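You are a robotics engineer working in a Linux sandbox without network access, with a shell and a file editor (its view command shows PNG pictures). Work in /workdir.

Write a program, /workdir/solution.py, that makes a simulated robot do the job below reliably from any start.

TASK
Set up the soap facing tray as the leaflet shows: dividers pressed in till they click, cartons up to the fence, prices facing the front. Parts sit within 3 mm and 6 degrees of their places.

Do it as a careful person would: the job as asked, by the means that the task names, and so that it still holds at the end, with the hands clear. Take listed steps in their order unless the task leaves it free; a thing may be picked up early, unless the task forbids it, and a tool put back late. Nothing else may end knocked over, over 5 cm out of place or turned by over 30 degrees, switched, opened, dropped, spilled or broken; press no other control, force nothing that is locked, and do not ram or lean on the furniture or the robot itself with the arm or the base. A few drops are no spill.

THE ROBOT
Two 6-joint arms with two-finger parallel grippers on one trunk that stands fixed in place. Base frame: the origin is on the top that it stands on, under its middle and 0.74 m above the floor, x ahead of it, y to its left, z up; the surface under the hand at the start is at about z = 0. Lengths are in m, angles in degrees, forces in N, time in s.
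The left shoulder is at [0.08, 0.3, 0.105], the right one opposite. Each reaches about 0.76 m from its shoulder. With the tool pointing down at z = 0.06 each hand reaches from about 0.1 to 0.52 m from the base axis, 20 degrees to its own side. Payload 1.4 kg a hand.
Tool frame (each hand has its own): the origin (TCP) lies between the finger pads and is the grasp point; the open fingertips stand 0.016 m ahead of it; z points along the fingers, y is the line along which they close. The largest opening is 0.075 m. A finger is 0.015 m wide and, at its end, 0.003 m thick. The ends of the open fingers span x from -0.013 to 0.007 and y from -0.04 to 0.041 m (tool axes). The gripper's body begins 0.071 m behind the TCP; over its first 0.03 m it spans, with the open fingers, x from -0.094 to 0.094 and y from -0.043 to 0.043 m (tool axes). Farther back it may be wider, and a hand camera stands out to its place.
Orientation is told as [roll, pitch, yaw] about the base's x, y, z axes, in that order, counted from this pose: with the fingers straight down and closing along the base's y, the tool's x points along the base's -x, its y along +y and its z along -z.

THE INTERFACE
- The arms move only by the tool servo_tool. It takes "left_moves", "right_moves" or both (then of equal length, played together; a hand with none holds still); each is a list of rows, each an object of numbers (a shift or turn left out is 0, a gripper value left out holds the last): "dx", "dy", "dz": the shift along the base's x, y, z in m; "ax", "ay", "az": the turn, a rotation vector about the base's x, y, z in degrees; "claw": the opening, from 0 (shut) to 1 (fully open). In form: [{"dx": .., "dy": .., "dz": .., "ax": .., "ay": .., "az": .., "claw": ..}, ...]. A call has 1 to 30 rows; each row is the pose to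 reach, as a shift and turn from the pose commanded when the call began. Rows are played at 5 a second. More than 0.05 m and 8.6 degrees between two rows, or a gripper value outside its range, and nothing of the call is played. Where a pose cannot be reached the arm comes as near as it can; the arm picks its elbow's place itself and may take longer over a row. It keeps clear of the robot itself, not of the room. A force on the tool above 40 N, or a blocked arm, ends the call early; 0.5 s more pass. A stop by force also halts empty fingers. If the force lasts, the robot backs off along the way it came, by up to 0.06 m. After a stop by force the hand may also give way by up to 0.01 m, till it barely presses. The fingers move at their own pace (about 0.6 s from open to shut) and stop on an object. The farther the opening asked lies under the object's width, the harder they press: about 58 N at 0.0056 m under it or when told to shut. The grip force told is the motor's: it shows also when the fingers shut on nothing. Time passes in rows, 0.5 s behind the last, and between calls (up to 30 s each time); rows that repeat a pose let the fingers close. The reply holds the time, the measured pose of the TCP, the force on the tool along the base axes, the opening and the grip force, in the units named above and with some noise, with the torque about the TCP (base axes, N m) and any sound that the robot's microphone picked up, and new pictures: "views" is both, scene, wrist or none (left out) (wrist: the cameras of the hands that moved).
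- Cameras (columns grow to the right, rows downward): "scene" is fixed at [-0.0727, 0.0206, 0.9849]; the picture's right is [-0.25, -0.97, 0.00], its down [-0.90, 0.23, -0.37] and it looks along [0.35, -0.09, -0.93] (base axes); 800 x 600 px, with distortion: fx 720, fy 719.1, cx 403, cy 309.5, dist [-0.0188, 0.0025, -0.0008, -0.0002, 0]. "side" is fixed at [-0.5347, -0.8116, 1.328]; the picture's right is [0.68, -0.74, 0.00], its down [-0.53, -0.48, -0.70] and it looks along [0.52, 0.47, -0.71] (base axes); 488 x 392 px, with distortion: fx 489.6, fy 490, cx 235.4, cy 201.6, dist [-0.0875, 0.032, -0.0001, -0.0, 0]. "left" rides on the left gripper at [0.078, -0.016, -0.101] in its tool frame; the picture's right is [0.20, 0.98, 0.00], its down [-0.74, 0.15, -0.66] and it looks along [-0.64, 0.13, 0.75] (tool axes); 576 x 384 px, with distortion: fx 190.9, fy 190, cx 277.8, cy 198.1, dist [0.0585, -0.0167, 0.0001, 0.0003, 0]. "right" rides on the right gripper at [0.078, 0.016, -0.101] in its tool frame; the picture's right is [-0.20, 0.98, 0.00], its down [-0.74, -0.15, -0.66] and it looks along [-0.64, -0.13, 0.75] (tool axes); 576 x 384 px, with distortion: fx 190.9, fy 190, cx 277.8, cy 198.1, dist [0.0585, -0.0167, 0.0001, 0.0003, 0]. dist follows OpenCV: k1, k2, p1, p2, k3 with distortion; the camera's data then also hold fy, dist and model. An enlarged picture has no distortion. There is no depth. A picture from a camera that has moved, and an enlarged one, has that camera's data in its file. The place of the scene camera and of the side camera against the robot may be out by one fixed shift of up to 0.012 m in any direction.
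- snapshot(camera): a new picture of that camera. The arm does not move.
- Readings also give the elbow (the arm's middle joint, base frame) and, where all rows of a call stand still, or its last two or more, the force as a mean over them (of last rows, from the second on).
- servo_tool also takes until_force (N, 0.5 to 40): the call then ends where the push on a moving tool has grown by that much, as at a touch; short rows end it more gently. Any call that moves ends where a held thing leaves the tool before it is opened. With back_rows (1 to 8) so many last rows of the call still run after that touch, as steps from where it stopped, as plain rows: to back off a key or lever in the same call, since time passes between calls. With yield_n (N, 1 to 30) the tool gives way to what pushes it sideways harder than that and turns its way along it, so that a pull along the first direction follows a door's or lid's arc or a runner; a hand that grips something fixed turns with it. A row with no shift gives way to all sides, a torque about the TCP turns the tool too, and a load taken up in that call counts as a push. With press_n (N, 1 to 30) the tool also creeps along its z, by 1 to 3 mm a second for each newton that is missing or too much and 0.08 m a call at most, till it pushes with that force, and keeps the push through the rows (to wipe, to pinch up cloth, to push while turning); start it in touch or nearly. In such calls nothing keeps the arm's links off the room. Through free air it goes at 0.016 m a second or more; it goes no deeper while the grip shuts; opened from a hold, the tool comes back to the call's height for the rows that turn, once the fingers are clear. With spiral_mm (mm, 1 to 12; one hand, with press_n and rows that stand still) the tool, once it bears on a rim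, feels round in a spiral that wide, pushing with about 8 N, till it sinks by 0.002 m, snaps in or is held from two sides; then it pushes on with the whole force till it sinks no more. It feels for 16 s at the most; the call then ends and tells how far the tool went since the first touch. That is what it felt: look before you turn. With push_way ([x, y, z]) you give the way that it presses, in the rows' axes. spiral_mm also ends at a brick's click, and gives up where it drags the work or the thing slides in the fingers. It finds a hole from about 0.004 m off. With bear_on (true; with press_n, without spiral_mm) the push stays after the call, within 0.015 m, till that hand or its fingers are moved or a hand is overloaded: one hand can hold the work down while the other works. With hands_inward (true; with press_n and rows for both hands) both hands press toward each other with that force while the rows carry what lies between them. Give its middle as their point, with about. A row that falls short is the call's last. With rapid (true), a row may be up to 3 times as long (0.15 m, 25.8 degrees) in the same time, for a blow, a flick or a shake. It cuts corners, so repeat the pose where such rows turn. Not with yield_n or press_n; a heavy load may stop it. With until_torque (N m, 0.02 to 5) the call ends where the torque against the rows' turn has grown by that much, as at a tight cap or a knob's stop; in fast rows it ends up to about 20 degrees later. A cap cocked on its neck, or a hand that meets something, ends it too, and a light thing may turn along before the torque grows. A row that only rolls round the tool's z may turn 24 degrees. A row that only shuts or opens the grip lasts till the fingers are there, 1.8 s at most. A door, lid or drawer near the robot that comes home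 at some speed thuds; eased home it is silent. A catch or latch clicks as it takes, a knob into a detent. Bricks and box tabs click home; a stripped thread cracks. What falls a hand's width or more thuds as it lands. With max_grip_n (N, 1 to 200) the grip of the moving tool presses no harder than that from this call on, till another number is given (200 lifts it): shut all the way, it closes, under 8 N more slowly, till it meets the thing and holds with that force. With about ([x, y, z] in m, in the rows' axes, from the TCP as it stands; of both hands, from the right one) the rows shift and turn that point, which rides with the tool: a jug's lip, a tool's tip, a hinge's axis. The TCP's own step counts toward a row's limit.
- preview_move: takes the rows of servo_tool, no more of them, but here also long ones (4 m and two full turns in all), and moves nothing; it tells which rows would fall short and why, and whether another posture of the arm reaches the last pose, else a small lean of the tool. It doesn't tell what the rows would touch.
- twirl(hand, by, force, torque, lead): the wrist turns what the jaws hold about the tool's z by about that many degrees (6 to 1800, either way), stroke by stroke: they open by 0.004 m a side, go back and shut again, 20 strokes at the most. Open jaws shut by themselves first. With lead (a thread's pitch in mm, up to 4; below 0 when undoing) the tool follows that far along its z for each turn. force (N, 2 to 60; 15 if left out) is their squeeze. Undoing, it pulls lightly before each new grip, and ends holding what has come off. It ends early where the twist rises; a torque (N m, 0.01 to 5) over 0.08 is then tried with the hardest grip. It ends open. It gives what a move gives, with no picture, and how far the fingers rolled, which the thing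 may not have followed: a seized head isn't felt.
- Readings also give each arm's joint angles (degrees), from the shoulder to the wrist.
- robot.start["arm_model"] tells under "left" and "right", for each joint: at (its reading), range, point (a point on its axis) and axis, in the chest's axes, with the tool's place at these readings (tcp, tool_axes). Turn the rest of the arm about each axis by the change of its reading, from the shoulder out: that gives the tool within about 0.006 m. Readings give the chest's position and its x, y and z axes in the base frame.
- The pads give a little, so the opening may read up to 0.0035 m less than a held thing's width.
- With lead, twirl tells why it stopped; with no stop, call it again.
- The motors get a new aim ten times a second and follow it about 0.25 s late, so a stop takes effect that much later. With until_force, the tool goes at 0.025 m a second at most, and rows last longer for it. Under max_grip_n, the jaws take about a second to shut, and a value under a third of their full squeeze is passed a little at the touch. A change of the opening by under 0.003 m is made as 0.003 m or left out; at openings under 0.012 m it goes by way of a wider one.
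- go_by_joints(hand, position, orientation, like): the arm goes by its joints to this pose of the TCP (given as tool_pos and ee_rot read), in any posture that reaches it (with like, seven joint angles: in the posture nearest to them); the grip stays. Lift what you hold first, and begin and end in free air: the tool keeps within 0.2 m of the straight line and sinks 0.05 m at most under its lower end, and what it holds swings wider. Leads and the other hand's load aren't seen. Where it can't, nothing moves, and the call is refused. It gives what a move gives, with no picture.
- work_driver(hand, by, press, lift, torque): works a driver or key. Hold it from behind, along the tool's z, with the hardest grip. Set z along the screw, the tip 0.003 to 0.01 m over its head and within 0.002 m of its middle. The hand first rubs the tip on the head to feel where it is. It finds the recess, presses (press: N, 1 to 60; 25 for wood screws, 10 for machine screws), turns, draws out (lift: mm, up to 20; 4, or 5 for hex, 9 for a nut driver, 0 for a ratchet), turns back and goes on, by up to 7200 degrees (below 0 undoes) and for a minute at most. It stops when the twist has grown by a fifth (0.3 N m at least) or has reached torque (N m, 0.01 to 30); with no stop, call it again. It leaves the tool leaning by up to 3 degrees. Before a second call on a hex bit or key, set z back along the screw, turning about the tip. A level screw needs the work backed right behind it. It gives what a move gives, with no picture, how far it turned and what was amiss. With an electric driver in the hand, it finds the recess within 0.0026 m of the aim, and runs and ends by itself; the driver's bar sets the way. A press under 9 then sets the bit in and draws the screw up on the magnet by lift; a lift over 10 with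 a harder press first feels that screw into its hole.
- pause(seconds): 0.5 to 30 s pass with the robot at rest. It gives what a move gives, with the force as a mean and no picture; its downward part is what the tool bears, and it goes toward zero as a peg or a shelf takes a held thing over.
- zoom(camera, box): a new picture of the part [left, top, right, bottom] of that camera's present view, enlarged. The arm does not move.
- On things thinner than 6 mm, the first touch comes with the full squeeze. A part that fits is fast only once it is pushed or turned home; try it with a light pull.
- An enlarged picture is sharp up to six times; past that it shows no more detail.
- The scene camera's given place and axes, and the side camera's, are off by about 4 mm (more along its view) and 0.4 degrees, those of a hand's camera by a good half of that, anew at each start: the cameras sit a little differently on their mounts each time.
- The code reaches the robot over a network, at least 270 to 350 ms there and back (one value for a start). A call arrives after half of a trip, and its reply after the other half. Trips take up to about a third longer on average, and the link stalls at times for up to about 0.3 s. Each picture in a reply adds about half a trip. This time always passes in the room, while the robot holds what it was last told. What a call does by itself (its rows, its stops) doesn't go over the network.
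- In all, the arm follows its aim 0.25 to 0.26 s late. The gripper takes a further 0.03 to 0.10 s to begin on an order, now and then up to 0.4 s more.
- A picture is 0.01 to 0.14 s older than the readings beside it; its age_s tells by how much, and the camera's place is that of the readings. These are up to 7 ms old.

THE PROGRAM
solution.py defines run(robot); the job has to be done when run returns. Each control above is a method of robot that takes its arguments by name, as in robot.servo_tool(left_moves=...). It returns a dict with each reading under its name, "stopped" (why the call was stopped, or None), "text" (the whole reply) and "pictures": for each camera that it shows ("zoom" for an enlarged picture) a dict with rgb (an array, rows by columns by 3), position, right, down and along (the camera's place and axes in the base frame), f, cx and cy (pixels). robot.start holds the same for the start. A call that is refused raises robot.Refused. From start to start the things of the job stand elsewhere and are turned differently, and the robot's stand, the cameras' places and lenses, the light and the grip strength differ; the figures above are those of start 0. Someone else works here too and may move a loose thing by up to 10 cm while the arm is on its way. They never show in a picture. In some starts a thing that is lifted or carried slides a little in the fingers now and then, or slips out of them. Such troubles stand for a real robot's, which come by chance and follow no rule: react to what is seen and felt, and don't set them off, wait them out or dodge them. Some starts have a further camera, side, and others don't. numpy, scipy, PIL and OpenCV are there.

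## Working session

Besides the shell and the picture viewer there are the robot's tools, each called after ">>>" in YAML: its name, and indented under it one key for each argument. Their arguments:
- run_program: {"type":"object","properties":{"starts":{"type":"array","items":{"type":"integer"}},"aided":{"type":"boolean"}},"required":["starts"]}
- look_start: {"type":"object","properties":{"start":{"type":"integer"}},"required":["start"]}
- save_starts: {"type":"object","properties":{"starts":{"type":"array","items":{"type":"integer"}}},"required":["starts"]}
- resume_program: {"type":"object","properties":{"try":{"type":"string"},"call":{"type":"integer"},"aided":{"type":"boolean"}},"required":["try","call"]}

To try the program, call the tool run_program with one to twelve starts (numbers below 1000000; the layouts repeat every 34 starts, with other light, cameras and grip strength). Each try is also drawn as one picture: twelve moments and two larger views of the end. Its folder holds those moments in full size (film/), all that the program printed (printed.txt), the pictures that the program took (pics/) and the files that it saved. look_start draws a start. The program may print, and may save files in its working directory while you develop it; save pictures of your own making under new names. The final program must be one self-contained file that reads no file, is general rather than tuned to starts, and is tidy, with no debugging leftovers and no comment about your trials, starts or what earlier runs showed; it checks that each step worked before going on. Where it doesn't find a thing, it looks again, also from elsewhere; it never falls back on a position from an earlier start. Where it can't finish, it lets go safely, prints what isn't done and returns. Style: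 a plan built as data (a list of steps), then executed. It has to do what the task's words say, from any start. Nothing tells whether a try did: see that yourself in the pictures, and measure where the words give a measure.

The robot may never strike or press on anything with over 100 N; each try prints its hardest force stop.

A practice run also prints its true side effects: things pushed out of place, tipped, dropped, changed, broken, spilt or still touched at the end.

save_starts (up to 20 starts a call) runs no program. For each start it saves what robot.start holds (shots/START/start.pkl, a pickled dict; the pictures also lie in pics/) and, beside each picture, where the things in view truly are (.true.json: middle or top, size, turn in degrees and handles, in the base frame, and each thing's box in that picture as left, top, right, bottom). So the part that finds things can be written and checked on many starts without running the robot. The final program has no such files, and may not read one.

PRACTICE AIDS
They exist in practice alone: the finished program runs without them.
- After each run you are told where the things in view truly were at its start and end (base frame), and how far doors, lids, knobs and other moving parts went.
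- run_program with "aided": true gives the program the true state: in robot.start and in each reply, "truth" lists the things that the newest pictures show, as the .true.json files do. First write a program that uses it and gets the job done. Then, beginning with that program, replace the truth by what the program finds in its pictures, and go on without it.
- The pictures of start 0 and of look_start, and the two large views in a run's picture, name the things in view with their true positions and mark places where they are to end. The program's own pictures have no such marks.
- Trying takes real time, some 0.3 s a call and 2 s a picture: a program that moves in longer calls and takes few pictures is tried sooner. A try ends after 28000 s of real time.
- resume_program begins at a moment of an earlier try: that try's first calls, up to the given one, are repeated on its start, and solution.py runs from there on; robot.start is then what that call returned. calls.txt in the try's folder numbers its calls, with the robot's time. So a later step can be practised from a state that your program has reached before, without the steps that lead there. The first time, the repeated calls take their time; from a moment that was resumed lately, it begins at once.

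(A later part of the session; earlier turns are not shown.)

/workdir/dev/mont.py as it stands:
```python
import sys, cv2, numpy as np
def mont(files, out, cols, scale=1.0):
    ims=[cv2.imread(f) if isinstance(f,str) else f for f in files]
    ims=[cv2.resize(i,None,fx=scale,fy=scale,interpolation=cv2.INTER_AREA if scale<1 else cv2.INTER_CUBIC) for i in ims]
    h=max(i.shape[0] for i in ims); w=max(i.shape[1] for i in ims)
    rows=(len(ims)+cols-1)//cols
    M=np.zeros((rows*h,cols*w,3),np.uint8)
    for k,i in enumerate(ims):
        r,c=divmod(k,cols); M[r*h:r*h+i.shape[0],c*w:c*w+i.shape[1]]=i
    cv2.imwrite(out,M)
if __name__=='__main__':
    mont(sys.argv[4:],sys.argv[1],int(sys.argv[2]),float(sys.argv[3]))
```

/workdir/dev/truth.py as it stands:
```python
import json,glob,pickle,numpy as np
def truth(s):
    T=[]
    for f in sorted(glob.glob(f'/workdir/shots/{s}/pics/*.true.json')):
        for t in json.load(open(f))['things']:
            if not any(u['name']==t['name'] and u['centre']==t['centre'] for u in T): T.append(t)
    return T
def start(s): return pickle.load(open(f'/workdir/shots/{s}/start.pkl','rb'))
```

```bash
cd /workdir; cat src/k_rig.py src/m_job.py
```

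```text
# ---------------------------------------------------------------- seeing and getting about

class Rig:
    """The two arms and the cameras, with what they know of the table."""

    GRIP_DOUBT = np.array([0.6 * MM, 0.4 * MM, 0.5 * MM, 0.4 * DEG, 0.4 * DEG, 0.4 * DEG])
    SLIP_DOUBT = np.array([4 * MM, 0.3 * MM, 4 * MM, 0.3 * DEG, 6 * DEG, 0.3 * DEG])

    def __init__(self, robot):
        self.robot, self.world, self.clutter, self.clicked = robot, World(), Clutter(), False
        self.arms = [Arm(self.call, robot.start, side) for side in ("left", "right")]
        self.scene = Camera(self.call, "scene", robot.start["pictures"]["scene"], lambda view: self.eye.pose)
        self.eye = Thing("eye", self.scene.whole.given, FIXTURES[0].shape)

    def call(self, name, **arguments):
        try:
            reply = getattr(self.robot, name)(**arguments)
        except self.robot.Refused as refusal:
            raise Trouble(f"{name} was refused: {refusal}") from refusal
        logcall(name, arguments, reply)  #DBG
        self.clicked |= any(sound in reply["text"].partition("heard:")[2] for sound in ("snap", "click"))
        for arm in self.arms:
            arm.read(reply)
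        return reply

    @property
    def tray(self):
        return self.world.named("tray")[0]

    def other(self, arm):
        return self.arms[arm is self.arms[0]]

    def bodies(self):
        """The robot's own parts as things. Loads are brought to where their hands are."""
        for arm in self.arms:
            if arm.load:
                arm.load.pose = arm.pose @ arm.grip
        return [thing for arm in self.arms for thing in arm.body()]

    # -- moving

    def mover(self, arm, opening=None):
        self.bodies()
        things = [t for t in self.world.things if t is not arm.load] + self.other(arm).body()
        return Mover(arm, things, max(arm.opening, opening or 0), arm.load, arm.grip)

    def swing(self, arm, q, opening=None):
        if np.abs(q - arm.q).max() > 1.5 * DEG or opening is not None:
            arm.follow(np.linspace(arm.q, q, 12), opening=opening)

    def rise(self, arm):
        """Takes the hand up to where it can travel."""
        q = self.mover(arm).raised(arm.q)
        if q is None:
            raise Trouble(f"the {arm.side} hand finds no way up")
        self.swing(arm, q)
        if not arm.in_step:
            arm.jump(q)

    def back_off(self, arm):
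        """Takes a hand straight out of a tight place: upwards or, if it is empty, along its fingers."""
        mover, options = self.mover(arm), []
        for way in [Z] + [-arm.pose[:3, 2]] * (arm.load is None):
            poses = np.array([moved(arm.pose, way * d) for d in np.arange(0, 0.091, 0.01)])
            q, margin = arm.joints(poses)
            room = mover.room(q[:1 + np.cumprod(margin[1:] > -DEG).sum()])
            last = min([*np.flatnonzero(room > 0.008), len(room) - 1])
            options.append((room[:last + 1].min() + min(room[last], 0.008) + 0.001 * way[2], last, poses[last]))
        _, last, pose = max(options, key=lambda option: option[0])
        if last:
            arm.line(pose, free=False)

    def travel(self, arm, q, opening=None):
        """Goes up and across to a high posture."""
        self.rise(arm)
        for posture in self.mover(arm, opening).way(arm.q, q):
            self.swing(arm, posture, opening)

    def come_over(self, arm, T, opening=None):
        """Travels to high above a pose."""
        q, margin = arm.joints(T)
        q = self.mover(arm, opening).raised(q) if margin > 0 else None
        if q is None:
            raise Trouble(f"the {arm.side} hand cannot come over its goal")
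        self.travel(arm, q, opening)

    def come_down(self, arm, T):
        q, margin = arm.joints(T)
        if margin < -DEG or not self.mover(arm).is_clear(arm.q, q, spare=4 * MM):
            raise Trouble(f"the {arm.side} hand has no free way down")
        self.swing(arm, q)

    def rest_posture(self, arm):
        foot = arm.chain.points[0] * (1, 1, 0)
        return arm.chain.solve(shift(*foot) @ turn(Z, 105 * DEG * arm.sign) @ frame(rot(-30 * DEG * Y) @ TOOL_DOWN, (0.25, 0, 0.25)))

    def park(self, arm):
        if not arm.parked:
            self.travel(arm, self.rest_posture(arm))
            arm.parked = True

    # -- the hand cameras

    def look(self, arm, target=None, doubt=None, zoom=2.2):
        """Learns from a hand picture where the hand and its load are; and the target, if its place has a doubt.

        Tells whether the picture shows the load and the target."""
        cover, grip = arm.offset.expect(arm.q), arm.grip
        self.bodies()
        held, targets = [arm.load] * bool(arm.load), [target] * bool(target)
        spots = corners_of(held + targets)
        near = np.linalg.norm(spots - arm.pose[:3, 3], axis=1)
        spots = spots[near < near.min() + 0.11]
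        view = arm.camera.close_up(np.vstack([spots + d for d in (-0.008, 0.008)]), zoom, anew=True)
        arm.grip = arm.first_grip
        hand = self.bodies()[2 * self.arms.index(arm)]
        things = self.world.things + [hand] + self.other(arm).body()
        marks = [t for t in self.world.things if t not in (*held, target, self.other(arm).load) and t.name != "leaflet"
                 and view.inside(view.project(t.corners)[0]).mean() > (0.1 if t.name == "tray" else 0.3)]
        marks = sorted(marks, key=lambda t: (t.name != "tray", norm(t.place - hand.place)))[:4]
        freedoms = [flat_freedom([t], t.doubt, t.doubt / norm(t.shape.hi[:2]), 0.3 * MM) for t in marks if t.name != "tray"]
        freedoms += [Freedom(targets, shift(*target.place), doubt)] if doubt is not None else []
        freedoms += [Freedom(held, hand.pose, self.GRIP_DOUBT)] if held else []
        freedoms += [Freedom([view, hand] + held, shift(*hand.place), cover)]
        fit = Fit([view], things, marks + targets + held, freedoms, tries=10)
        shares = [fit.share(t) for t in targets] + [self.check_grip(arm, view, things, hand, fit.share(t)) for t in held]
        loglook(self, arm, view, things, fit, min(shares) > 0.4)  #DBG
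        if min(shares) <= 0.4:
            fit.undo()
            arm.grip = grip
            return False
        for t in marks:
            t.pose = fit.before.get(t, t.pose)
        if doubt is not None:
            target.doubt = 0.8 * MM
        arm.offset.learn(hand.pose, fit.doubt(freedoms[-1]))
        if held:
            arm.grip = inv(hand.pose) @ arm.load.pose
        return True

    def check_grip(self, arm, view, things, hand, share):
        """Takes a new grip for true if the load has clearly slid in the fingers. Gives the share of its edges that show."""
        for wider in (1, 3):
            fit = Fit([view], things, [arm.load], [Freedom([arm.load], hand.pose, wider * self.SLIP_DOUBT)], tries=12 * wider)
            trace('   slip?', round(share, 2), round(fit.share(arm.load), 2), np.round(fit.freedoms[0].change * (1e3, 1e3, 1e3, 57, 57, 57), 1))  #DBG
            if fit.share(arm.load) > max(share + 0.15, 0.5) and wider * norm(fit.freedoms[0].value) > 0.4:
                trace('SLID')  #DBG
                arm.first_grip = inv(hand.pose) @ arm.load.pose
                return fit.share(arm.load)
            fit.undo()
            if share > 0.5:
                break
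        return share

    def must_see(self, arm, target=None, doubt=None):
        """Looks, and once more with a wider view and wider doubts if it has to."""
        if not (self.look(arm, target, doubt) or self.look(arm, target, None if doubt is None else 10 * doubt, zoom=1.4)):
            self.world.suspects.add(target)
            names = " and the ".join(t.name for t in (arm.load, target) if t)
            raise Trouble(f"the {arm.side} camera does not show the {names} as expected")

    def fit_mount(self, arm, views):
        """Finds how the camera sits on the hand, from the outline of the open fingers."""
        fingers = Thing("fingers", shift(0, 0, 1), Shape([s for side in SIDES for s in finger_solids(side, arm.opening, 0)]))
        for view in views:
            view.pose = fingers.pose @ arm.given_mount
        fit = Fit(views, [fingers], [fingers], [Freedom(views, views[0].pose, [2 * MM] * 3 + [0.25 * DEG] * 3)], tries=10)
        trace('mount', arm.side, round(fit.share(fingers), 2), np.round(gap(arm.given_mount, inv(fingers.pose) @ views[0].pose) * 1000, 1))  #DBG
        if fit.share(fingers) > 0.3:
            arm.mount = inv(fingers.pose) @ views[0].pose

    # -- the scene camera

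    def level(self):
        """Finds the scene camera's height and tilt from the sizes that known things have in its pictures."""
        views = [view for _, _, view in self.scene.kept]
        things = [t for t in self.world.things if t.name != "leaflet"]
        freedoms = [flat_freedom([t], 0.004, 0.01) for t in things]
        tilt = Freedom(views + [self.eye], shift(*self.tray.place), (0, 0, 0.012, 0.5 * DEG, 0.5 * DEG, 0))
        for _ in range(2):
            Fit(views, self.world.things + self.bodies(), things, freedoms + [tilt], pitch=8, reach=5)
            trace('level', np.round(tilt.change * 1000, 1))  #DBG
            freedoms = [flat_freedom([t], 0.004, 0.01) for t in things]
            tilt = Freedom(views + [self.eye], shift(*self.tray.place), (0, 0, 0.006, 0.3 * DEG, 0.3 * DEG, 0))

    def survey(self):
        """With the arms out of the way: checks the things' places, and searches for those that have none."""
        view, bodies = self.scene.shot(), self.bodies()
        self.world.review(self.scene, view, bodies, [arm.load for arm in self.arms])
        if not self.world.is_complete():
            self.clutter = Clutter(self.world.search(self.scene, view, bodies))

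    def lookout(self, arm, place, lean, roll):
        """Brings the hand high over a place, or as near to it as it can come."""
        out = (place - arm.chain.points[0]) * (1, 1, 0)
        place = place - unit(out) * max(0, norm(out) - 0.4)
        T = shift(*place) @ turn(Z, heading(out)) @ turn(Y, -lean * DEG) @ turn(Z, roll * DEG) @ frame(TOOL_DOWN)
        self.travel(arm, arm.joints(T)[0], None if arm.load else Arm.FULL)

    def look_for(self, name, count=1):
        """Goes round the table with the hand cameras until so many things of this name have been found."""
        for (x, y, roll), arm in product(LOOKOUTS, self.arms):
            if len(self.world.named(name)) < count:
                self.park(self.other(arm))
                self.lookout(arm, np.array([x, y * arm.sign, 0.2]), 18, roll * arm.sign)
                known = list(self.world.things)
                self.world.search(arm.camera, arm.camera.shot().from_above(), self.bodies())
                for thing in set(self.world.things) - set(known):
                    thing.doubt = 5 * MM
        if len(self.world.named(name)) < count:
            raise Trouble(f"the {name} is nowhere in sight")

    def begin(self):
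        """Clears the view, finds the things, and lets each hand camera find its bearings on the tray."""
        for arm in self.arms:
            arm.jump(arm.chain.solve(moved(arm.pose, (-0.04, 0, 0.09, 0, -25 * DEG, 0))))
            self.fit_mount(arm, [arm.camera.close_up(apply(arm.pose, FINGERTIPS), anew=True)])
            self.swing(arm, self.rest_posture(arm))
            arm.parked = True
        self.survey()
        self.look_for("tray")
        self.level()
        for arm in self.arms:
            self.park(self.other(arm))
            for ahead, aside, height, lean, roll in BEARINGS:
                self.lookout(arm, self.tray.place + (ahead, aside * arm.sign, height), lean, roll)
                self.look(arm, self.tray, zoom=1.3)


# Where a hand goes to search the table (x, y, roll), and to see the tray (its offsets from the tray, lean, roll).
LOOKOUTS = [(0.35, 0.4, 0), (0.33, 0.15, 0), (0.33, 0.3, 90), (0.33, 0.3, -90), (0.22, 0.1, -100), (0.24, 0.42, 100)]
BEARINGS = [(-0.06, 0.03, 0.2, 25, 0), (-0.05, 0.07, 0.16, 20, 40), (-0.03, 0, 0.15, 25, -35)]
FINGERTIPS = np.array([[x, y, z] for x, z in ((6, 18), (-50, -32), (8, -32)) for y in (-52, 52)]) * MM

# ---------------------------------------------------------------- the job

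class Job(Hands):
    """Works through a plan. Whether a step is done is judged anew from what the cameras show after every move."""

    TRIES, REFITS = 12, 3

    def __init__(self, robot):
        super().__init__(robot)
        self.steps, self.tries, self.refits = [], Counter(), Counter()

    def seat(self, step):
        return self.tray.pose @ shift(*np.array(step[1]) * MM)

    def occupant(self, step):
        """The part that stands at the step's place, well or badly."""
        near = [t for t in self.world.named(step[0]) if norm(t.place[:2] - self.seat(step)[:2, 3]) < 0.015]
        return near[0] if near else None

    def misfit(self, step):
        """How far the step's part is off its place; infinite if it is not in its seat."""
        part = self.occupant(step) if self.world.named("tray") else None
        if part is None or any(arm.load is part for arm in self.arms):
            return np.inf
        if part.kind == "divider" and self.world.is_fast(part):
            return 0.0
        seats = [self.seat(step) @ T for T in [UPRIGHT] + ALIKE[part.kind]]
        off = min((strays(part, seat) for seat in seats if is_near(part.pose, seat)), default=np.inf)
        return max(off, 0.01) if part.kind == "divider" else off

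    def is_done(self, step):
        return self.misfit(step) < 1.9 * MM

    def next_step(self):
        """The first step that is not done, leaving out those whose part is in its seat and cannot be bettered."""
        return next((step for step in self.steps if not self.is_done(step)
                     and (self.misfit(step) == np.inf or self.refits[step] < self.REFITS)), None)

    def route(self, step):
        """The legs that bring the step nearer to being done."""
        self.look_for("tray")
        placed = [self.occupant(other) for other in self.steps if other != step and self.misfit(other) < 0.01]
        self.look_for(step[0], 1 + sum(part.name == step[0] for part in placed))
        loose = [t for t in self.world.things if t.kind in HOLDS and t not in placed]
        held = [arm.load for arm in self.arms if arm.load]
        parts = held or [t for t in loose if t.name == step[0] and self.occupant(step) in (None, t)]
        planners = [Planner(self.arms, self.world.things, self.clutter, self.tried, part, self.seat(step)) for part in parts]
        for planner in sorted(planners, key=lambda p: (p.direct[0], norm(p.part.place - self.seat(step)[:3, 3]))):
            price, legs = planner.route(loose) if planner.part.name == step[0] else planner.put_away()
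            if legs:
                trace('route', round(price, 1), legs[0].part.name, np.round(legs[0].part.place, 3), [(leg.arm.side, np.round(leg.tool[:3, 1:], 2).T.tolist()) for leg in legs], 'last' if legs[-1].is_last else np.round(legs[-1].to[:3, 3], 3), 'in place' * legs[0].in_place)  #DBG
                return legs
        self.world.suspects.update(parts)
        raise Trouble(f"no hand can bring the {step[0]} to its place")

    def regroup(self):
        """Clears the view and looks at the table."""
        for _ in range(3):
            try:
                self.withdraw()
                return self.survey()
            except Trouble as trouble:
                trace('TROUBLE', trouble)  #DBG
                print(f"While drawing back: {trouble}.")
        raise Trouble("the hands cannot get clear")

    def farthest_first(self, stage):
        """Of parts that are alike, the one with the longest way goes first: it has the choice, and empty slots to rest in."""
        parts = self.world.named(stage[0][0])
        if not parts or any(step[0] != stage[0][0] for step in stage):
            return stage
        return sorted(stage, key=lambda step: -sum(norm(t.place - self.seat(step)[:3, 3]) for t in parts))

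    def work_through(self, plan):
        self.regroup()
        for stage in plan:
            self.steps += self.farthest_first(stage)
            while step := self.next_step():
                self.tries[step] += 1
                self.refits[step] += self.misfit(step) < np.inf
                trace('=====', step, self.tries[step], round(_tm.time() - _T0))  #DBG
                save_state(self)  #DBG
                if self.tries[step] > self.TRIES:
                    raise Trouble(f"the {step[0]} cannot be brought to its place")
                try:
                    self.go(self.route(step))
                except Trouble as trouble:
                    trace('TROUBLE', trouble)  #DBG
                    print(f"At the {step[0]}: {trouble}.")
                self.regroup()

    def finish(self):
        """Sets down whatever is still held, and takes the hands clear."""
        for _ in range(3):
            try:
                self.withdraw()
                for part in [arm.load for arm in self.arms if arm.load]:
                    legs = Planner(self.arms, self.world.things, self.clutter, self.tried, part, part.pose).put_away()[1]
                    if legs:
                        self.go(legs)
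                        self.withdraw()
                return
            except Trouble as trouble:
                print(f"While finishing: {trouble}.")


def run(robot):
    job = Job(robot)
    try:
        job.begin()
        job.work_through(PLAN)
    except Trouble as trouble:
        print(f"Giving up: {trouble}.")
    job.finish()
    for step in (step for stage in PLAN for step in stage if not job.is_done(step)):
        print(f"Not done: the {step[0]} at {step[1]} mm on the tray.")
```

```bash
cd /workdir; cat src/l_skill.py; cat dev/lib.py
```

```text
# ---------------------------------------------------------------- handling parts

# For each kind: the grip (N); the heights over its seat (m) at which it meets its guides and at which it is surely
# between them; how closely it is aimed (m); and along which of its own axes its seat does not hold it.
Handling = namedtuple("Handling", "grip entry inside aim loose")
HANDLING = {"divider": Handling(200, 0.0141, 0.0092, 0.0005, (0, 0, 0)), "fence": Handling(200, 0.017, 0.0125, 0.0006, (0, 0, 0)),
            "ticket": Handling(40, 0.0153, 0.0108, 0.0005, (1, 0, 0)), "sled": Handling(200, 0.004, 0.002, 0.0003, (0, 1, 0)),
            "carton": Handling(22, 0.0, 0.003, 0.0007, (1, 1, 0))}
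# Where to aim on one try after another, in steps of twice the aim's tolerance.
SEARCH = [(0, 0), (0, 0), (1, 1), (-1, -1), (1, -1), (-1, 1), (2, 0), (-2, 0), (0, 2), (0, -2)]
PINCH = np.array([[x, y, z] for x, z in ((0, 14), (-12, -10), (12, -10)) for y in (-15, 15)]) * MM


def box_corners(shape):
    return np.array([[x, y, z] for x in (shape.lo[0], shape.hi[0]) for y in (shape.lo[1], shape.hi[1]) for z in (shape.lo[2], shape.hi[2])])


def resting_doubt(part, by):
    """The covariance of a part's shifts and turns where it rests. A plate in a slot can also lean."""
    cover = np.diag(np.square([by, by, 0.3 * MM, 0.2 * DEG, 0.2 * DEG, by / 0.045]))
    if part.kind in ("divider", "fence"):
        length = part.pose[:3, np.argmax(part.shape.hi)]
        cover[3:, 3:] += np.outer(length, length) * (1.5 * DEG) ** 2
    return cover


def levelled(pose, seat):
    """The pose at the height of a seat and as level as it."""
    return moved(seat, gap(seat, pose) * (1, 1, 0, 0, 0, 1))


def strays(part, seat):
    """How far a part is off its seat in the ways that the seat leaves to it. A degree counts as half a millimetre."""
    d = gap(UPRIGHT, inv(seat) @ part.pose)
    return max(norm(d[:3] * HANDLING[part.kind].loose), abs(d[5]) / DEG * 0.5 * MM)


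class Hands(Rig):
    """Takes parts, hands them over and puts them in. Grasps stay in `tried` unless they have worked."""

    def __init__(self, robot):
        super().__init__(robot)
        self.tried = []

    def close_on(self, leg):
        arm, part = leg.arm, leg.part
        arm.set_fingers(0.0, max_grip_n=HANDLING[part.kind].grip)
        trace('closed', arm.opening, leg.width)  #DBG
        if not leg.width - 0.0035 < arm.opening < leg.width + 0.003:
            self.world.suspects.add(part)
            raise Trouble(f"the {arm.side} fingers did not close on the {part.name}")
        off = gap(np.eye(4), inv(part.pose @ leg.tool) @ arm.pose)
        arm.load, arm.leg = part, leg
        arm.grip = arm.first_grip = inv(leg.tool @ moved(np.eye(4), off * (1, 0, 1, 0, 1, 0)))

    def let_go(self, arm, seat):
        """Opens the fingers and draws them off the part, then looks where it has come to rest."""
        part = arm.load
        arm.relax()
        self.bodies()
        arm.load, part.pose = None, levelled(part.pose, seat)
        arm.set_fingers(opened(arm.leg.width, Planner.RELEASE), max_grip_n=200)
        arm.line(moved(arm.pose, Z * (arm.leg.depth + 0.014)), free=False)
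        self.must_see(arm, part, resting_doubt(part, 1.2 * MM))

    def take(self, leg):
        """Grasps a part where it rests, and lifts it unless it is only to be shifted."""
        arm, part = leg.arm, leg.part
        hover = max(leg.rise_in, leg.depth + 0.01)
        self.tried.append((arm, part.kind, part.pose @ leg.tool))
        self.park(self.other(arm))
        self.come_over(arm, moved(part.pose @ leg.tool, Z * hover), opened(leg.width, leg.gap))
        self.must_see(arm, part, resting_doubt(part, 1.3 * part.doubt))
        self.come_down(arm, moved(part.pose @ leg.tool, Z * hover))
        self.must_see(arm, part, resting_doubt(part, 1 * MM))
        tool = part.pose @ leg.tool
        arm.line(moved(tool, Z * (leg.depth + 0.004)))
        arm.trim(moved(tool, Z * (leg.depth + 0.004)), PINCH, np.tile((1, 1, 0.3), (len(PINCH), 1)), 0.0012)
        arm.line(tool, free=False)
        arm.trim(tool, PINCH, np.ones_like(PINCH), 0.0015, most=2, free=False)
        trace('at grasp', np.round(gap(arm.pose, tool) * 1000, 1))  #DBG
        if norm(gap(arm.pose, tool)[:3]) > 0.0045:
            raise Trouble(f"something keeps the {arm.side} fingers from the {part.name}")
        self.close_on(leg)
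        if not leg.in_place:
            arm.line(moved(arm.pose, Z * leg.rise_in), free=False)
        self.tried.pop()

    def hand_over(self, giving, taking):
        """Passes the part from one hand to the other in the air."""
        giver, taker, part = giving.arm, taking.arm, giving.part
        self.travel(giver, giver.joints(giving.to @ inv(giver.grip))[0])
        self.must_see(giver)
        self.tried.append((taker, part.kind, taking.to @ taking.tool))
        self.travel(taker, taker.joints(part.pose @ taking.tool @ shift(0, 0, -0.05))[0], opened(taking.width, 0.007))
        for back in (taking.depth + 0.008, 0):
            self.look_across(taker, giver)
            taker.line(part.pose @ taking.tool @ shift(0, 0, -back))
            taker.trim(part.pose @ taking.tool @ shift(0, 0, -back), PINCH, np.ones_like(PINCH), 0.001)
        self.close_on(taking)
        giver.load = None
        giver.set_fingers(opened(giving.width, 0.006), max_grip_n=200)
        giver.line(giver.pose @ shift(0, 0, -0.05))
        self.must_see(taker)
        self.tried.pop()

    def look_across(self, taker, giver):
        """Lets one hand's camera find the part that the other holds."""
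        self.bodies()
        part, cover = giver.load, giver.offset.expect(giver.q)
        giver.load = None
        try:
            self.must_see(taker, part, cover + np.diag(self.GRIP_DOUBT ** 2))
            giver.offset.learn(part.pose @ inv(giver.grip), cover / 2)
            giver.grip = inv(giver.pose) @ part.pose
        finally:
            giver.load = part

    def square(self, arm, tool, enough):
        """Trims the hand towards a pose, with most care for the tilt of its load."""
        middle = apply(tool, arm.grip[:3, 3])
        keys = apply(inv(tool), middle + 0.06 * np.array([X, -X, Y, -Y]))
        arm.trim(tool, keys, np.tile((0.6, 0.6, 1), (4, 1)), enough, 4)

    def aim(self, arm, pose, enough):
        """Trims the hand until a drop will bring the lower corners of its load to their places at this pose."""
        corners = box_corners(arm.load.shape)
        corners = corners[corners @ pose[2, :3] < 0]
        keys = np.vstack([corners, corners.mean(0), corners.mean(0) + 0.04 * pose[2, :3]])
        weights = np.array([(1, 1, 0)] * 4 + [(0, 0, 3), (0.25, 0.25, 0)])
        return arm.trim(pose @ inv(arm.grip), apply(arm.grip, keys), weights, enough, 8, drop=True)

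    def height(self, arm, seat):
        """How high the load is over a seat."""
        return (arm.pose @ arm.grip)[2, 3] - seat[2, 3]

    def enter(self, arm, seat, holder):
        """Gets the load between its guides. Where it lands on their rim, it is lifted and aimed anew."""
        rule = HANDLING[arm.load.kind]
        for count, aside in enumerate(SEARCH):
            mark = moved(seat @ shift(*np.multiply(aside, 2 * rule.aim), 0), Z * max(rule.entry - 0.001, 0))
            if not count:
                arm.line(arm.over(mark @ inv(arm.grip), 0.008))
            self.must_see(arm, holder)
            self.square(arm, arm.over(mark @ inv(arm.grip), 0.007), 0.0012)
            left = self.aim(arm, mark, rule.aim)
            arm.drop(self.height(arm, seat) - min(rule.inside, rule.entry) + 0.0035)
            trace('dropped', count, round(left * 1000, 2), np.round(gap(seat, arm.pose @ arm.grip) * 1000, 1), arm.force)  #DBG
            if self.height(arm, seat) > rule.entry + 0.007:
                break
            if self.height(arm, seat) > rule.inside:
                arm.push(7 if rule.entry > 0.01 else 3)
                arm.relax()
                trace('pushed', np.round(gap(seat, arm.pose @ arm.grip) * 1000, 1), arm.force)  #DBG
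            if self.height(arm, seat) < rule.inside:
                return
            arm.drop(self.height(arm, mark) - 0.007)
        raise Trouble(f"the {arm.load.name} does not go between its guides")

    def lower(self, arm, seat):
        """Takes the load down between deep guides until it rests."""
        if self.height(arm, seat) > 0.005:
            arm.line(arm.over(seat @ inv(arm.grip), 0.003), free=False)
        if any(HANDLING[arm.load.kind].loose):
            self.aim(arm, seat, 0.0008)
        arm.drop(self.height(arm, seat) + 0.0035)
        trace('down', np.round(gap(seat, arm.pose @ arm.grip) * 1000, 1), arm.force)  #DBG

    def rests_well(self, arm, seat):
        """Looks at the load while it rests. Its height is known then, so the picture tells best how it is held."""
        part = arm.load
        self.bodies()
        arm.load, part.pose = None, moved(part.pose, Z * (apply(seat, part.shape.corners)[:, 2].min() - part.corners[:, 2].min()))
        try:
            self.must_see(arm, part, np.diag(np.square([1.5 * MM, 1.5 * MM, 0.3 * MM] + [0.6 * DEG] * 3)))
        finally:
            arm.load = part
        arm.grip = arm.first_grip = inv(arm.pose) @ part.pose
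        trace('rests', np.round(gap(UPRIGHT, inv(seat) @ part.pose) * 1000, 1))  #DBG
        return strays(part, seat) < 1.1 * MM

    def press(self, arm):
        """Pushes the load down harder and harder until it clicks, each time with less of the torque that was felt."""
        rest, lever, torque = arm.aim, arm.pose[:3, :3] @ arm.grip[:3, 3], np.zeros(3)
        for force in (16, 19, 21, 23, 25, 27):
            if not self.clicked:
                arm.push(force, torque - cross(lever, Z * force), rest)
                felt = (arm.torque - cross(lever, arm.force)) * (1, 1, 0)
                trace('press', force, np.round(torque, 2), arm.force, np.round(felt, 2), np.round(arm.pose[:3, 3] * 1000, 1))  #DBG
                torque = np.clip(torque + 0.7 * felt, -0.8, 0.8)

    def bring_over(self, leg):
        """Carries the load to just above its seat; gives that seat."""
        arm, holder, local = leg.arm, leg.holder, inv(leg.holder.pose) @ leg.to
        behind = shift(0, 0.004 if leg.part.kind == "carton" else 0, 0)
        high = shift(0, 0, leg.rise_out + 0.004) @ behind @ local
        self.park(self.other(arm))
        self.come_over(arm, holder.pose @ high @ inv(arm.grip))
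        self.must_see(arm, holder, None if holder is self.tray else resting_doubt(holder, 1.5 * MM))
        self.come_down(arm, holder.pose @ high @ inv(arm.grip))
        if leg.part.kind == "carton":
            self.square(arm, holder.pose @ high @ inv(arm.grip), 0.0012)
            arm.line(holder.pose @ shift(0, 0, 0.008) @ behind @ local @ inv(arm.grip))
        return holder.pose @ local

    def put_in(self, leg):
        """Brings the load down into its seat and lets go. A divider is pressed in if that is its last place."""
        arm, part, rule = leg.arm, leg.part, HANDLING[leg.part.kind]
        self.tried.append((arm, part.kind, leg.to @ leg.tool))
        seat = leg.to if leg.in_place else self.bring_over(leg)
        self.clicked = False
        for count in range(4 if any(rule.loose) else 1):
            if count or (leg.in_place and any(rule.loose)):
                arm.drop(-0.004)
            if rule.entry < 0.01 or not (count or leg.in_place):
                self.enter(arm, seat, leg.holder)
            if rule.entry > 0.01:
                self.lower(arm, seat)
            if not any(rule.loose) or self.rests_well(arm, seat):
                break
        to_press = part.kind == "divider" and leg.is_last
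        if to_press:
            self.press(arm)
        if to_press and self.clicked:
            self.world.fast.append(inv(self.tray.pose) @ seat)
        self.let_go(arm, seat)
        trace('RESULT', part.name, self.clicked, np.round(gap(UPRIGHT, inv(seat) @ part.pose) * 1000, 1))  #DBG
        if to_press and not self.clicked:
            raise Trouble("the divider has not clicked")
        self.tried.pop()

    def put_down(self, leg):
        """Sets the load down on a free spot of the table."""
        arm, hover = leg.arm, moved(leg.to, Z * leg.rise_out)
        self.tried.append((arm, leg.part.kind, leg.to @ leg.tool))
        self.come_over(arm, hover @ inv(arm.grip))
        self.look(arm)
        self.come_down(arm, hover @ inv(arm.grip))
        self.look(arm)
        arm.line(arm.over(leg.to @ inv(arm.grip), 0.005))
        arm.drop(self.height(arm, leg.to) + 0.004)
        self.let_go(arm, leg.to)
        self.tried.pop()

    def go(self, legs):
        """Moves a part along a route."""
        if not legs[0].arm.load:
            self.take(legs[0])
        if len(legs) > 1:
            self.hand_over(*legs)
        (self.put_in if legs[-1].holder else self.put_down)(legs[-1])

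    def withdraw(self):
        """From wherever they are, and with what they still hold, takes both hands out of the way."""
        for arm in sorted(self.arms, key=lambda arm: arm.load is not None):
            if not arm.in_step:
                arm.relax()
            if arm.load and arm.opening < 0.0015:
                print(f"The {arm.load.name} has slipped out of the {arm.side} hand.")
                self.world.forget(arm.load)
                arm.load = None
            if arm.shut and not arm.load:
                arm.set_fingers(opened(arm.opening, 0.005), max_grip_n=200)
            if not arm.parked:
                self.back_off(arm)
                self.park(arm)
import glob,sys,time,pickle,json
sys.path.insert(0,'/workdir/dev')
SCORES=[]
def trace(*a):
    if len(sys.argv)==2: print(*a)
for _f in sorted(glob.glob('/workdir/src/*.py')): exec(compile(open(_f).read(),_f,'exec'))
from mont import mont
from truth import truth,start
def overlay(view,things,chosen=None,scale=1,gamma=1.0,im=None,col=(0,255,0)):
    if im is None:
        im=(255*(view.rgb[...,::-1]/255.)**gamma).astype(np.uint8)
        im=cv2.resize(im,None,fx=scale,fy=scale,interpolation=cv2.INTER_CUBIC)
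    e=Edges(view,things,chosen or things,pitch=2)
    for u in e.uv:
        x,y=np.rint((u+.5)*scale-.5).astype(int); im[y:y+1+(scale>1),x:x+1+(scale>1)]=col
    return im
def true_things(T):
    out=[]
    for t in T:
        n=t['name']; c=t['centre']; P=shift(*c)@turn(Z,t['yaw']*DEG)
        if 'base' in n: out.append(Thing('tray',shift(c[0],c[1],0)@turn(Z,t['yaw']*DEG)))
        elif 'ticket' in n: out.append(Thing(n.split()[0]+' ticket',P@turn(X,-t['tilt']*DEG)))
        elif 'carton' in n: out.append(Thing(n.split()[0]+' carton',P))
        else: out.append(Thing(n.split()[-1],P))
    return out
def logcall(*a): pass
def loglook(*a): pass
def offline(run,call):
    g={}; src=open('/workdir/dev/head.py').read(); exec(src[src.index('_ARMKEYS='):],globals()); globals().update(_pk=pickle,_N=[0])
    return load_state(None,run,call)
np.set_printoptions(linewidth=200,suppress=True,precision=2)
```

```bash
cd /workdir/runs; ls; cd 015_start8; grep -n "=====" trace.txt | tail -28 | cut -c1-100; awk -F']' '{n=substr($1,2)+0} n>=735 && n<=830' trace.txt | grep -v -E 'trim|slip\?' | cut -c1-230
```

```text
003_start0
004_start0
005_start10
005_start11
005_start4
005_start7
006_start0
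007_start4
008_start3
009_start3
010_start0
010_start1
010_start2
011_start10
011_start13
011_start15
011_start25
011_start3
011_start33
011_start4
011_start5
011_start6
011_start7
011_start8
012_start0
013_start0
013_start10
013_start2
013_start8
014_start0
014_start8
015_start0
015_start8
197:[227] ===== ('sled', (70, -21, 37)) 2 438
240:[273] ===== ('sled', (0, -21, 37)) 1 505
373:[408] ===== ('sled', (-70, -21, 37)) 1 707
402:[442] ===== ('fence', (0, -49.4, 27.5)) 1 765
426:[474] ===== ('pink ticket', (-70, -49.4, 40)) 1 817
494:[550] ===== ('green ticket', (0, -49.4, 40)) 1 960
554:[613] ===== ('yellow ticket', (70, -49.4, 40)) 1 1072
615:[678] ===== ('pink carton', (-70, -28.1, 50)) 1 1206
656:[716] ===== ('green carton', (0, -28.1, 50)) 1 1274
692:[752] ===== ('yellow carton', (70, -28.1, 50)) 1 1333
709:[768] ===== ('yellow carton', (70, -28.1, 50)) 2 1358
729:[779] ===== ('yellow carton', (70, -28.1, 50)) 3 1378
765:[814] ===== ('pink carton', (-70, 2.9, 50)) 1 1434
832:[875] ===== ('green carton', (0, 2.9, 50)) 1 1532
869:[910] ===== ('yellow carton', (70, 2.9, 50)) 1 1588
888:[933] ===== ('yellow carton', (70, 2.9, 50)) 2 1629
932:[971] ===== ('yellow ticket', (70, -49.4, 40)) 2 1708
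956:[986] ===== ('sled', (70, -21, 37)) 3 1736
1069:[1035] ===== ('sled', (70, -21, 37)) 4 1909
1182:[1086] ===== ('sled', (70, -21, 37)) 5 2012
1295:[1134] ===== ('sled', (70, -21, 37)) 6 2127
1408:[1183] ===== ('sled', (70, -21, 37)) 7 2246
1521:[1232] ===== ('sled', (70, -21, 37)) 8 2352
1593:[1282] ===== ('sled', (70, -21, 37)) 9 2455
1706:[1331] ===== ('sled', (70, -21, 37)) 10 2585
1819:[1381] ===== ('sled', (70, -21, 37)) 11 2736
1931:[1430] ===== ('sled', (70, -21, 37)) 12 2851
2044:[1480] ===== ('sled', (70, -21, 37)) 13 2968
[739] look l OK sle:0.92/69 tic:0.92/183 fen:0.87/197 div:0.82/44 tra:0.77/543 car:0.85/69 hand [1.  1.4 0.2 0.  0.  0.2] grip [-0.   0.1 -0.4 -0.1  0.1 -0.1]  true [  0.3 -29.   61. ] tilt 1 est-true [-0.2  1.1 -1.1]
[744] dropped 0 0.62 [ 1.   1.4 -2.2  2.6  7.2  2.1] [-3.2  2.1  1.9]
[745] look l OK tra:0.61/293 sle:0.93/30 tic:0.74/219 div:0.98/27 car:0.60/105 hand [-0.4 -0.7  1.  -0.1 -0.1 -0.1] part [-2.  -1.3 -0.5  0.1  0.3 -0.1]  true [ -0.7 -29.   50. ] tilt 0 est-true [ 0.5 -0.1 -0.3]
[745] rests [ 0.2  1.  -0.3 12.3 -5.1  0.4]
[749] look l OK tra:0.73/432 sle:0.91/82 tic:0.74/205 div:0.97/84 car:0.73/124 hand [ 0.2 -0.1 -0.4  0.1  0.1  0. ] part [ 0.7  0.1 -0.1  0.  -0.1 -0.6]  true [ -0.7 -29.   50. ] tilt 0 est-true [ 0.4  0.9 -0.1]
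[749] RESULT green carton False [ 0.2  0.  -0.1 -1.2 -0.6 -8.2]
[751]    review pink ticket 0.27 78 [0.2 0.3]
[752]    inspect pink ticket 0.73 [ 0.1  0.  -0.   0.   0.   3.7]
[752]    review green ticket 0.25 77 [0.3 0.6]
[752]    inspect green ticket 0.74 [0.1 0.1 0.  0.  0.  1.8]
[752]    review yellow ticket 0.41 88 [-0.7  0.4]
[752]    inspect yellow ticket 0.72 [-0.  -0.  -0.   0.   0.  -2.9]
[752] ===== ('yellow carton', (70, -28.1, 50)) 1 1333
[752] route 0.7 yellow carton [ 0.501 -0.225  0.036] [('right', [[1.0, 0.0, 0.0], [0.0, -0.34, -0.94], [0.0, 0.0, 0.03]])] last 
[754] look r OK car:0.64/162 hand [-1.5  0.   1.   0.1  0.1 -0. ] part [ 2.1  0.3 -0.1 -0.  -0.1 -0.2]  true [319.4 102.8  36. ] tilt 0 est-true [ 0.1  1.5 -0.1]
[756] look r OK car:0.59/171 hand [-0.6  1.   0.8  0.1 -0.   0.1] part [ 0.5 -0.3 -0.1 -0.   0.  -0.5]  true [319.4 102.8  36. ] tilt 0 est-true [ 0.4  2.  -0.1]
[759] at grasp [ 0.3 -0.  -0.   4.8  3.  -2. ]
[760] closed 0.0498 0.05
[762] STOPPED stopped in row 5 (right hand): the held thing left the tool; the commanded pose is now the measured one
[762] TROUBLE the right arm was stopped: stopped in row 5 (right hand): the held thing left the tool; the commanded pose is now the measured one
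[767]    review pink ticket 0.27 78 [0.  0.1]
[768]    inspect pink ticket 0.77 [-0.1 -0.   0.  -0.   0.  -2.6]
[768]    review green ticket 0.26 77 [0.2 0.5]
[768]    inspect green ticket 0.76 [-0.1 -0.1 -0.  -0.   0.  -0.7]
[768]    review yellow ticket 0.44 88 [-0.6  0.7]
[768]    inspect yellow ticket 0.72 [ 0.  -0.   0.   0.   0.   4.6]
[768] ===== ('yellow carton', (70, -28.1, 50)) 2 1358
[768] route 1.6 yellow carton [-0.008 -0.538  0.225] [('right', [[1.0, 0.0, 0.0], [0.0, -0.34, -0.94], [0.0, 0.0, 0.03]])] last 
[771] look r FAILED sle:0.18/39 div:0.62/70 div:0.92/65 sle:0.89/73 tra:0.65/218 car:0.05/118 hand [-1.6  0.2  0.2  0.   0.3 -0.2] grip [ 0.1  0.4  0.2 -0.1  0.  -0.1] 
[772] look r FAILED tic:0.98/159 sle:0.69/54 car:0.72/94 div:0.61/46 tra:0.73/280 car:0.04/89 hand [-1.2  0.3 -0.4  0.   0.2 -0.1] grip [-0.   0.4 -0.   0.  -0.  -0. ] 
[772] TROUBLE the right camera does not show the yellow carton and the tray as expected
[777]    inspect tray 0.81 [ 0.  -0.   0.   0.   0.   0.4]
[777]    review pink ticket 0.27 78 [0.2 0.7]
[777]    inspect pink ticket 0.78 [-0.1  0.1 -0.   0.   0.   0.6]
[777]    review green ticket 0.26 77 [0.3 0.6]
[777]    inspect green ticket 0.78 [ 0.   0.1 -0.   0.   0.   0.8]
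[777]    review yellow ticket 0.44 88 [-0.5  0.3]
[777]    inspect yellow ticket 0.72 [-0.1  0.1  0.   0.   0.  -5.6]
[777] yellow [('carton', 0.91), ('carton', 0.87), ('carton', 0.61), ('carton', 0.49)]
[779]     [('carton', 0.72, 0.59), ('carton', 0.65, 0.68)]
[779] yellow [('carton', 1.35), ('carton', 1.35), ('carton', 0.91), ('carton', 0.87)]
[779]     [('carton', 1.36, 0.73), ('carton', 1.36, 0.73)]
[779] ===== ('yellow carton', (70, -28.1, 50)) 3 1378
[779] route 0.8 yellow carton [ 0.287 -0.211  0.036] [('right', [[0.0, 1.0, 0.0], [0.34, 0.0, -0.94], [-0.0, 0.0, 0.03]])] last 
[781] look r OK car:0.84/128 rai:0.61/92 car:0.59/145 hand [-0.2 -0.5  0.3 -0.  -0.  -0.2] part [ 0.3 -0.2 -0.   0.   0.   0.3]  true [ 301.5 -110.9   36. ] tilt 0 est-true [-0.2 -0.6 -0. ]
[783] look r OK tra:1.00/41 car:0.94/124 car:0.00/2 rai:0.62/100 car:0.58/182 hand [-0.4  0.9  0.3  0.1 -0.1  0.2] part [-0.  -0.1 -0.   0.  -0.1  0. ]  true [ 301.5 -110.9   36. ] tilt 0 est-true [-0.1 -0.6 -0.1]
[789] at grasp [ 0.5  0.4 -0.4 -3.2 16.2 19.9]
[790] closed 0.0298 0.03
[794] look r OK tic:0.94/50 sle:0.85/149 car:0.52/23 div:0.99/48 tra:0.86/309 car:0.71/132 hand [ 2.  -0.2 -0.4 -0.  -0.2 -0.2] grip [ 0.1 -0.7  0.1 -0.6 -0.4 -0.4]  true [ 72.5 -23.7 141. ] tilt 1 est-true [-1.3  0.7 -1.1]
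[801] look r OK sle:0.80/142 tic:0.66/67 div:0.70/148 div:0.89/33 tra:0.78/488 car:0.93/75 hand [ 0.1  0.7 -0.8 -0.1 -0.1  0.1] grip [ 0.1 -0.6  0.  -0.2 -0.3 -0. ]  true [ 72.4 -28.7  56. ] tilt 1 est-true [-1.6  0.7 -0.6]
[805] dropped 0 0.52 [ 0.8  0.1 -1.7  3.6 -1.  -1. ] [-1.1 -1.2  1.8]
[806] look r OK tra:0.85/371 sle:0.73/191 tic:0.72/88 div:0.63/184 car:0.99/91 hand [-1.2  1.7  0.9  0.1 -0.1  0.1] part [-1.1 -0.3 -0.2  0.2  0.3  0.2]  true [ 70.3 -29.6  50. ] tilt 0 est-true [-0.1  1.2 -0. ]
[806] rests [-0.2  0.3 -0.   4.2 -6.9  2.9]
[810] look r OK tra:0.81/478 sle:0.69/203 tic:0.89/88 div:0.65/179 car:0.79/110 hand [-0.4  1.4 -0.3 -0.  -0.1  0.1] part [-0.9 -1.1  0.1  0.1  0.2  0. ]  true [ 69.4 -27.6  50. ] tilt 0 est-true [ 0.5 -0.2  0.1]
[810] RESULT yellow carton False [ 0.1 -0.3  0.1  3.3 -2.   2.8]
[813]    review pink ticket 0.27 78 [0.3 0.7]
[814]    inspect pink ticket 0.73 [ 0.1  0.   0.  -0.   0.  -1.4]
[814]    review green ticket 0.26 77 [0.2 0.4]
[814]    inspect green ticket 0.75 [ 0.  -0.1 -0.  -0.   0.  -1.1]
[814]    review yellow ticket 0.4 77 [-1.3  0.3]
[814]    inspect yellow ticket 0.67 [-0.3 -0.   0.  -0.   0.  14.4]
[814] ===== ('pink carton', (-70, 2.9, 50)) 1 1434
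[814] route 1.5 pink carton [ 0.465 -0.108  0.036] [('left', [[1.0, 0.0, 0.0], [0.0, -0.64, -0.77], [0.0, 0.0, 0.03]])] last 
[817] look l OK car:0.90/106 car:0.84/155 hand [-0.1  0.4  1.5 -0.  -0.1  0. ] part [-0.6  0.6  0.  -0.1 -0.  -0.6]  true [201.6  69.4  36. ] tilt 0 est-true [ 0.2 -0.9  0. ]
[819] look l OK car:0.90/78 car:0.83/158 hand [-1.8 -1.2 -0.8  0.   0.2 -0.2] part [ 0.2  0.8 -0.  -0.1  0.  -0.3]  true [201.6  69.4  36. ] tilt 0 est-true [-0.5 -0.6  0. ]
[826] at grasp [ 1.   2.6 -1.1 16.1  3.8  4.4]
[827] closed 0.0498 0.05
```

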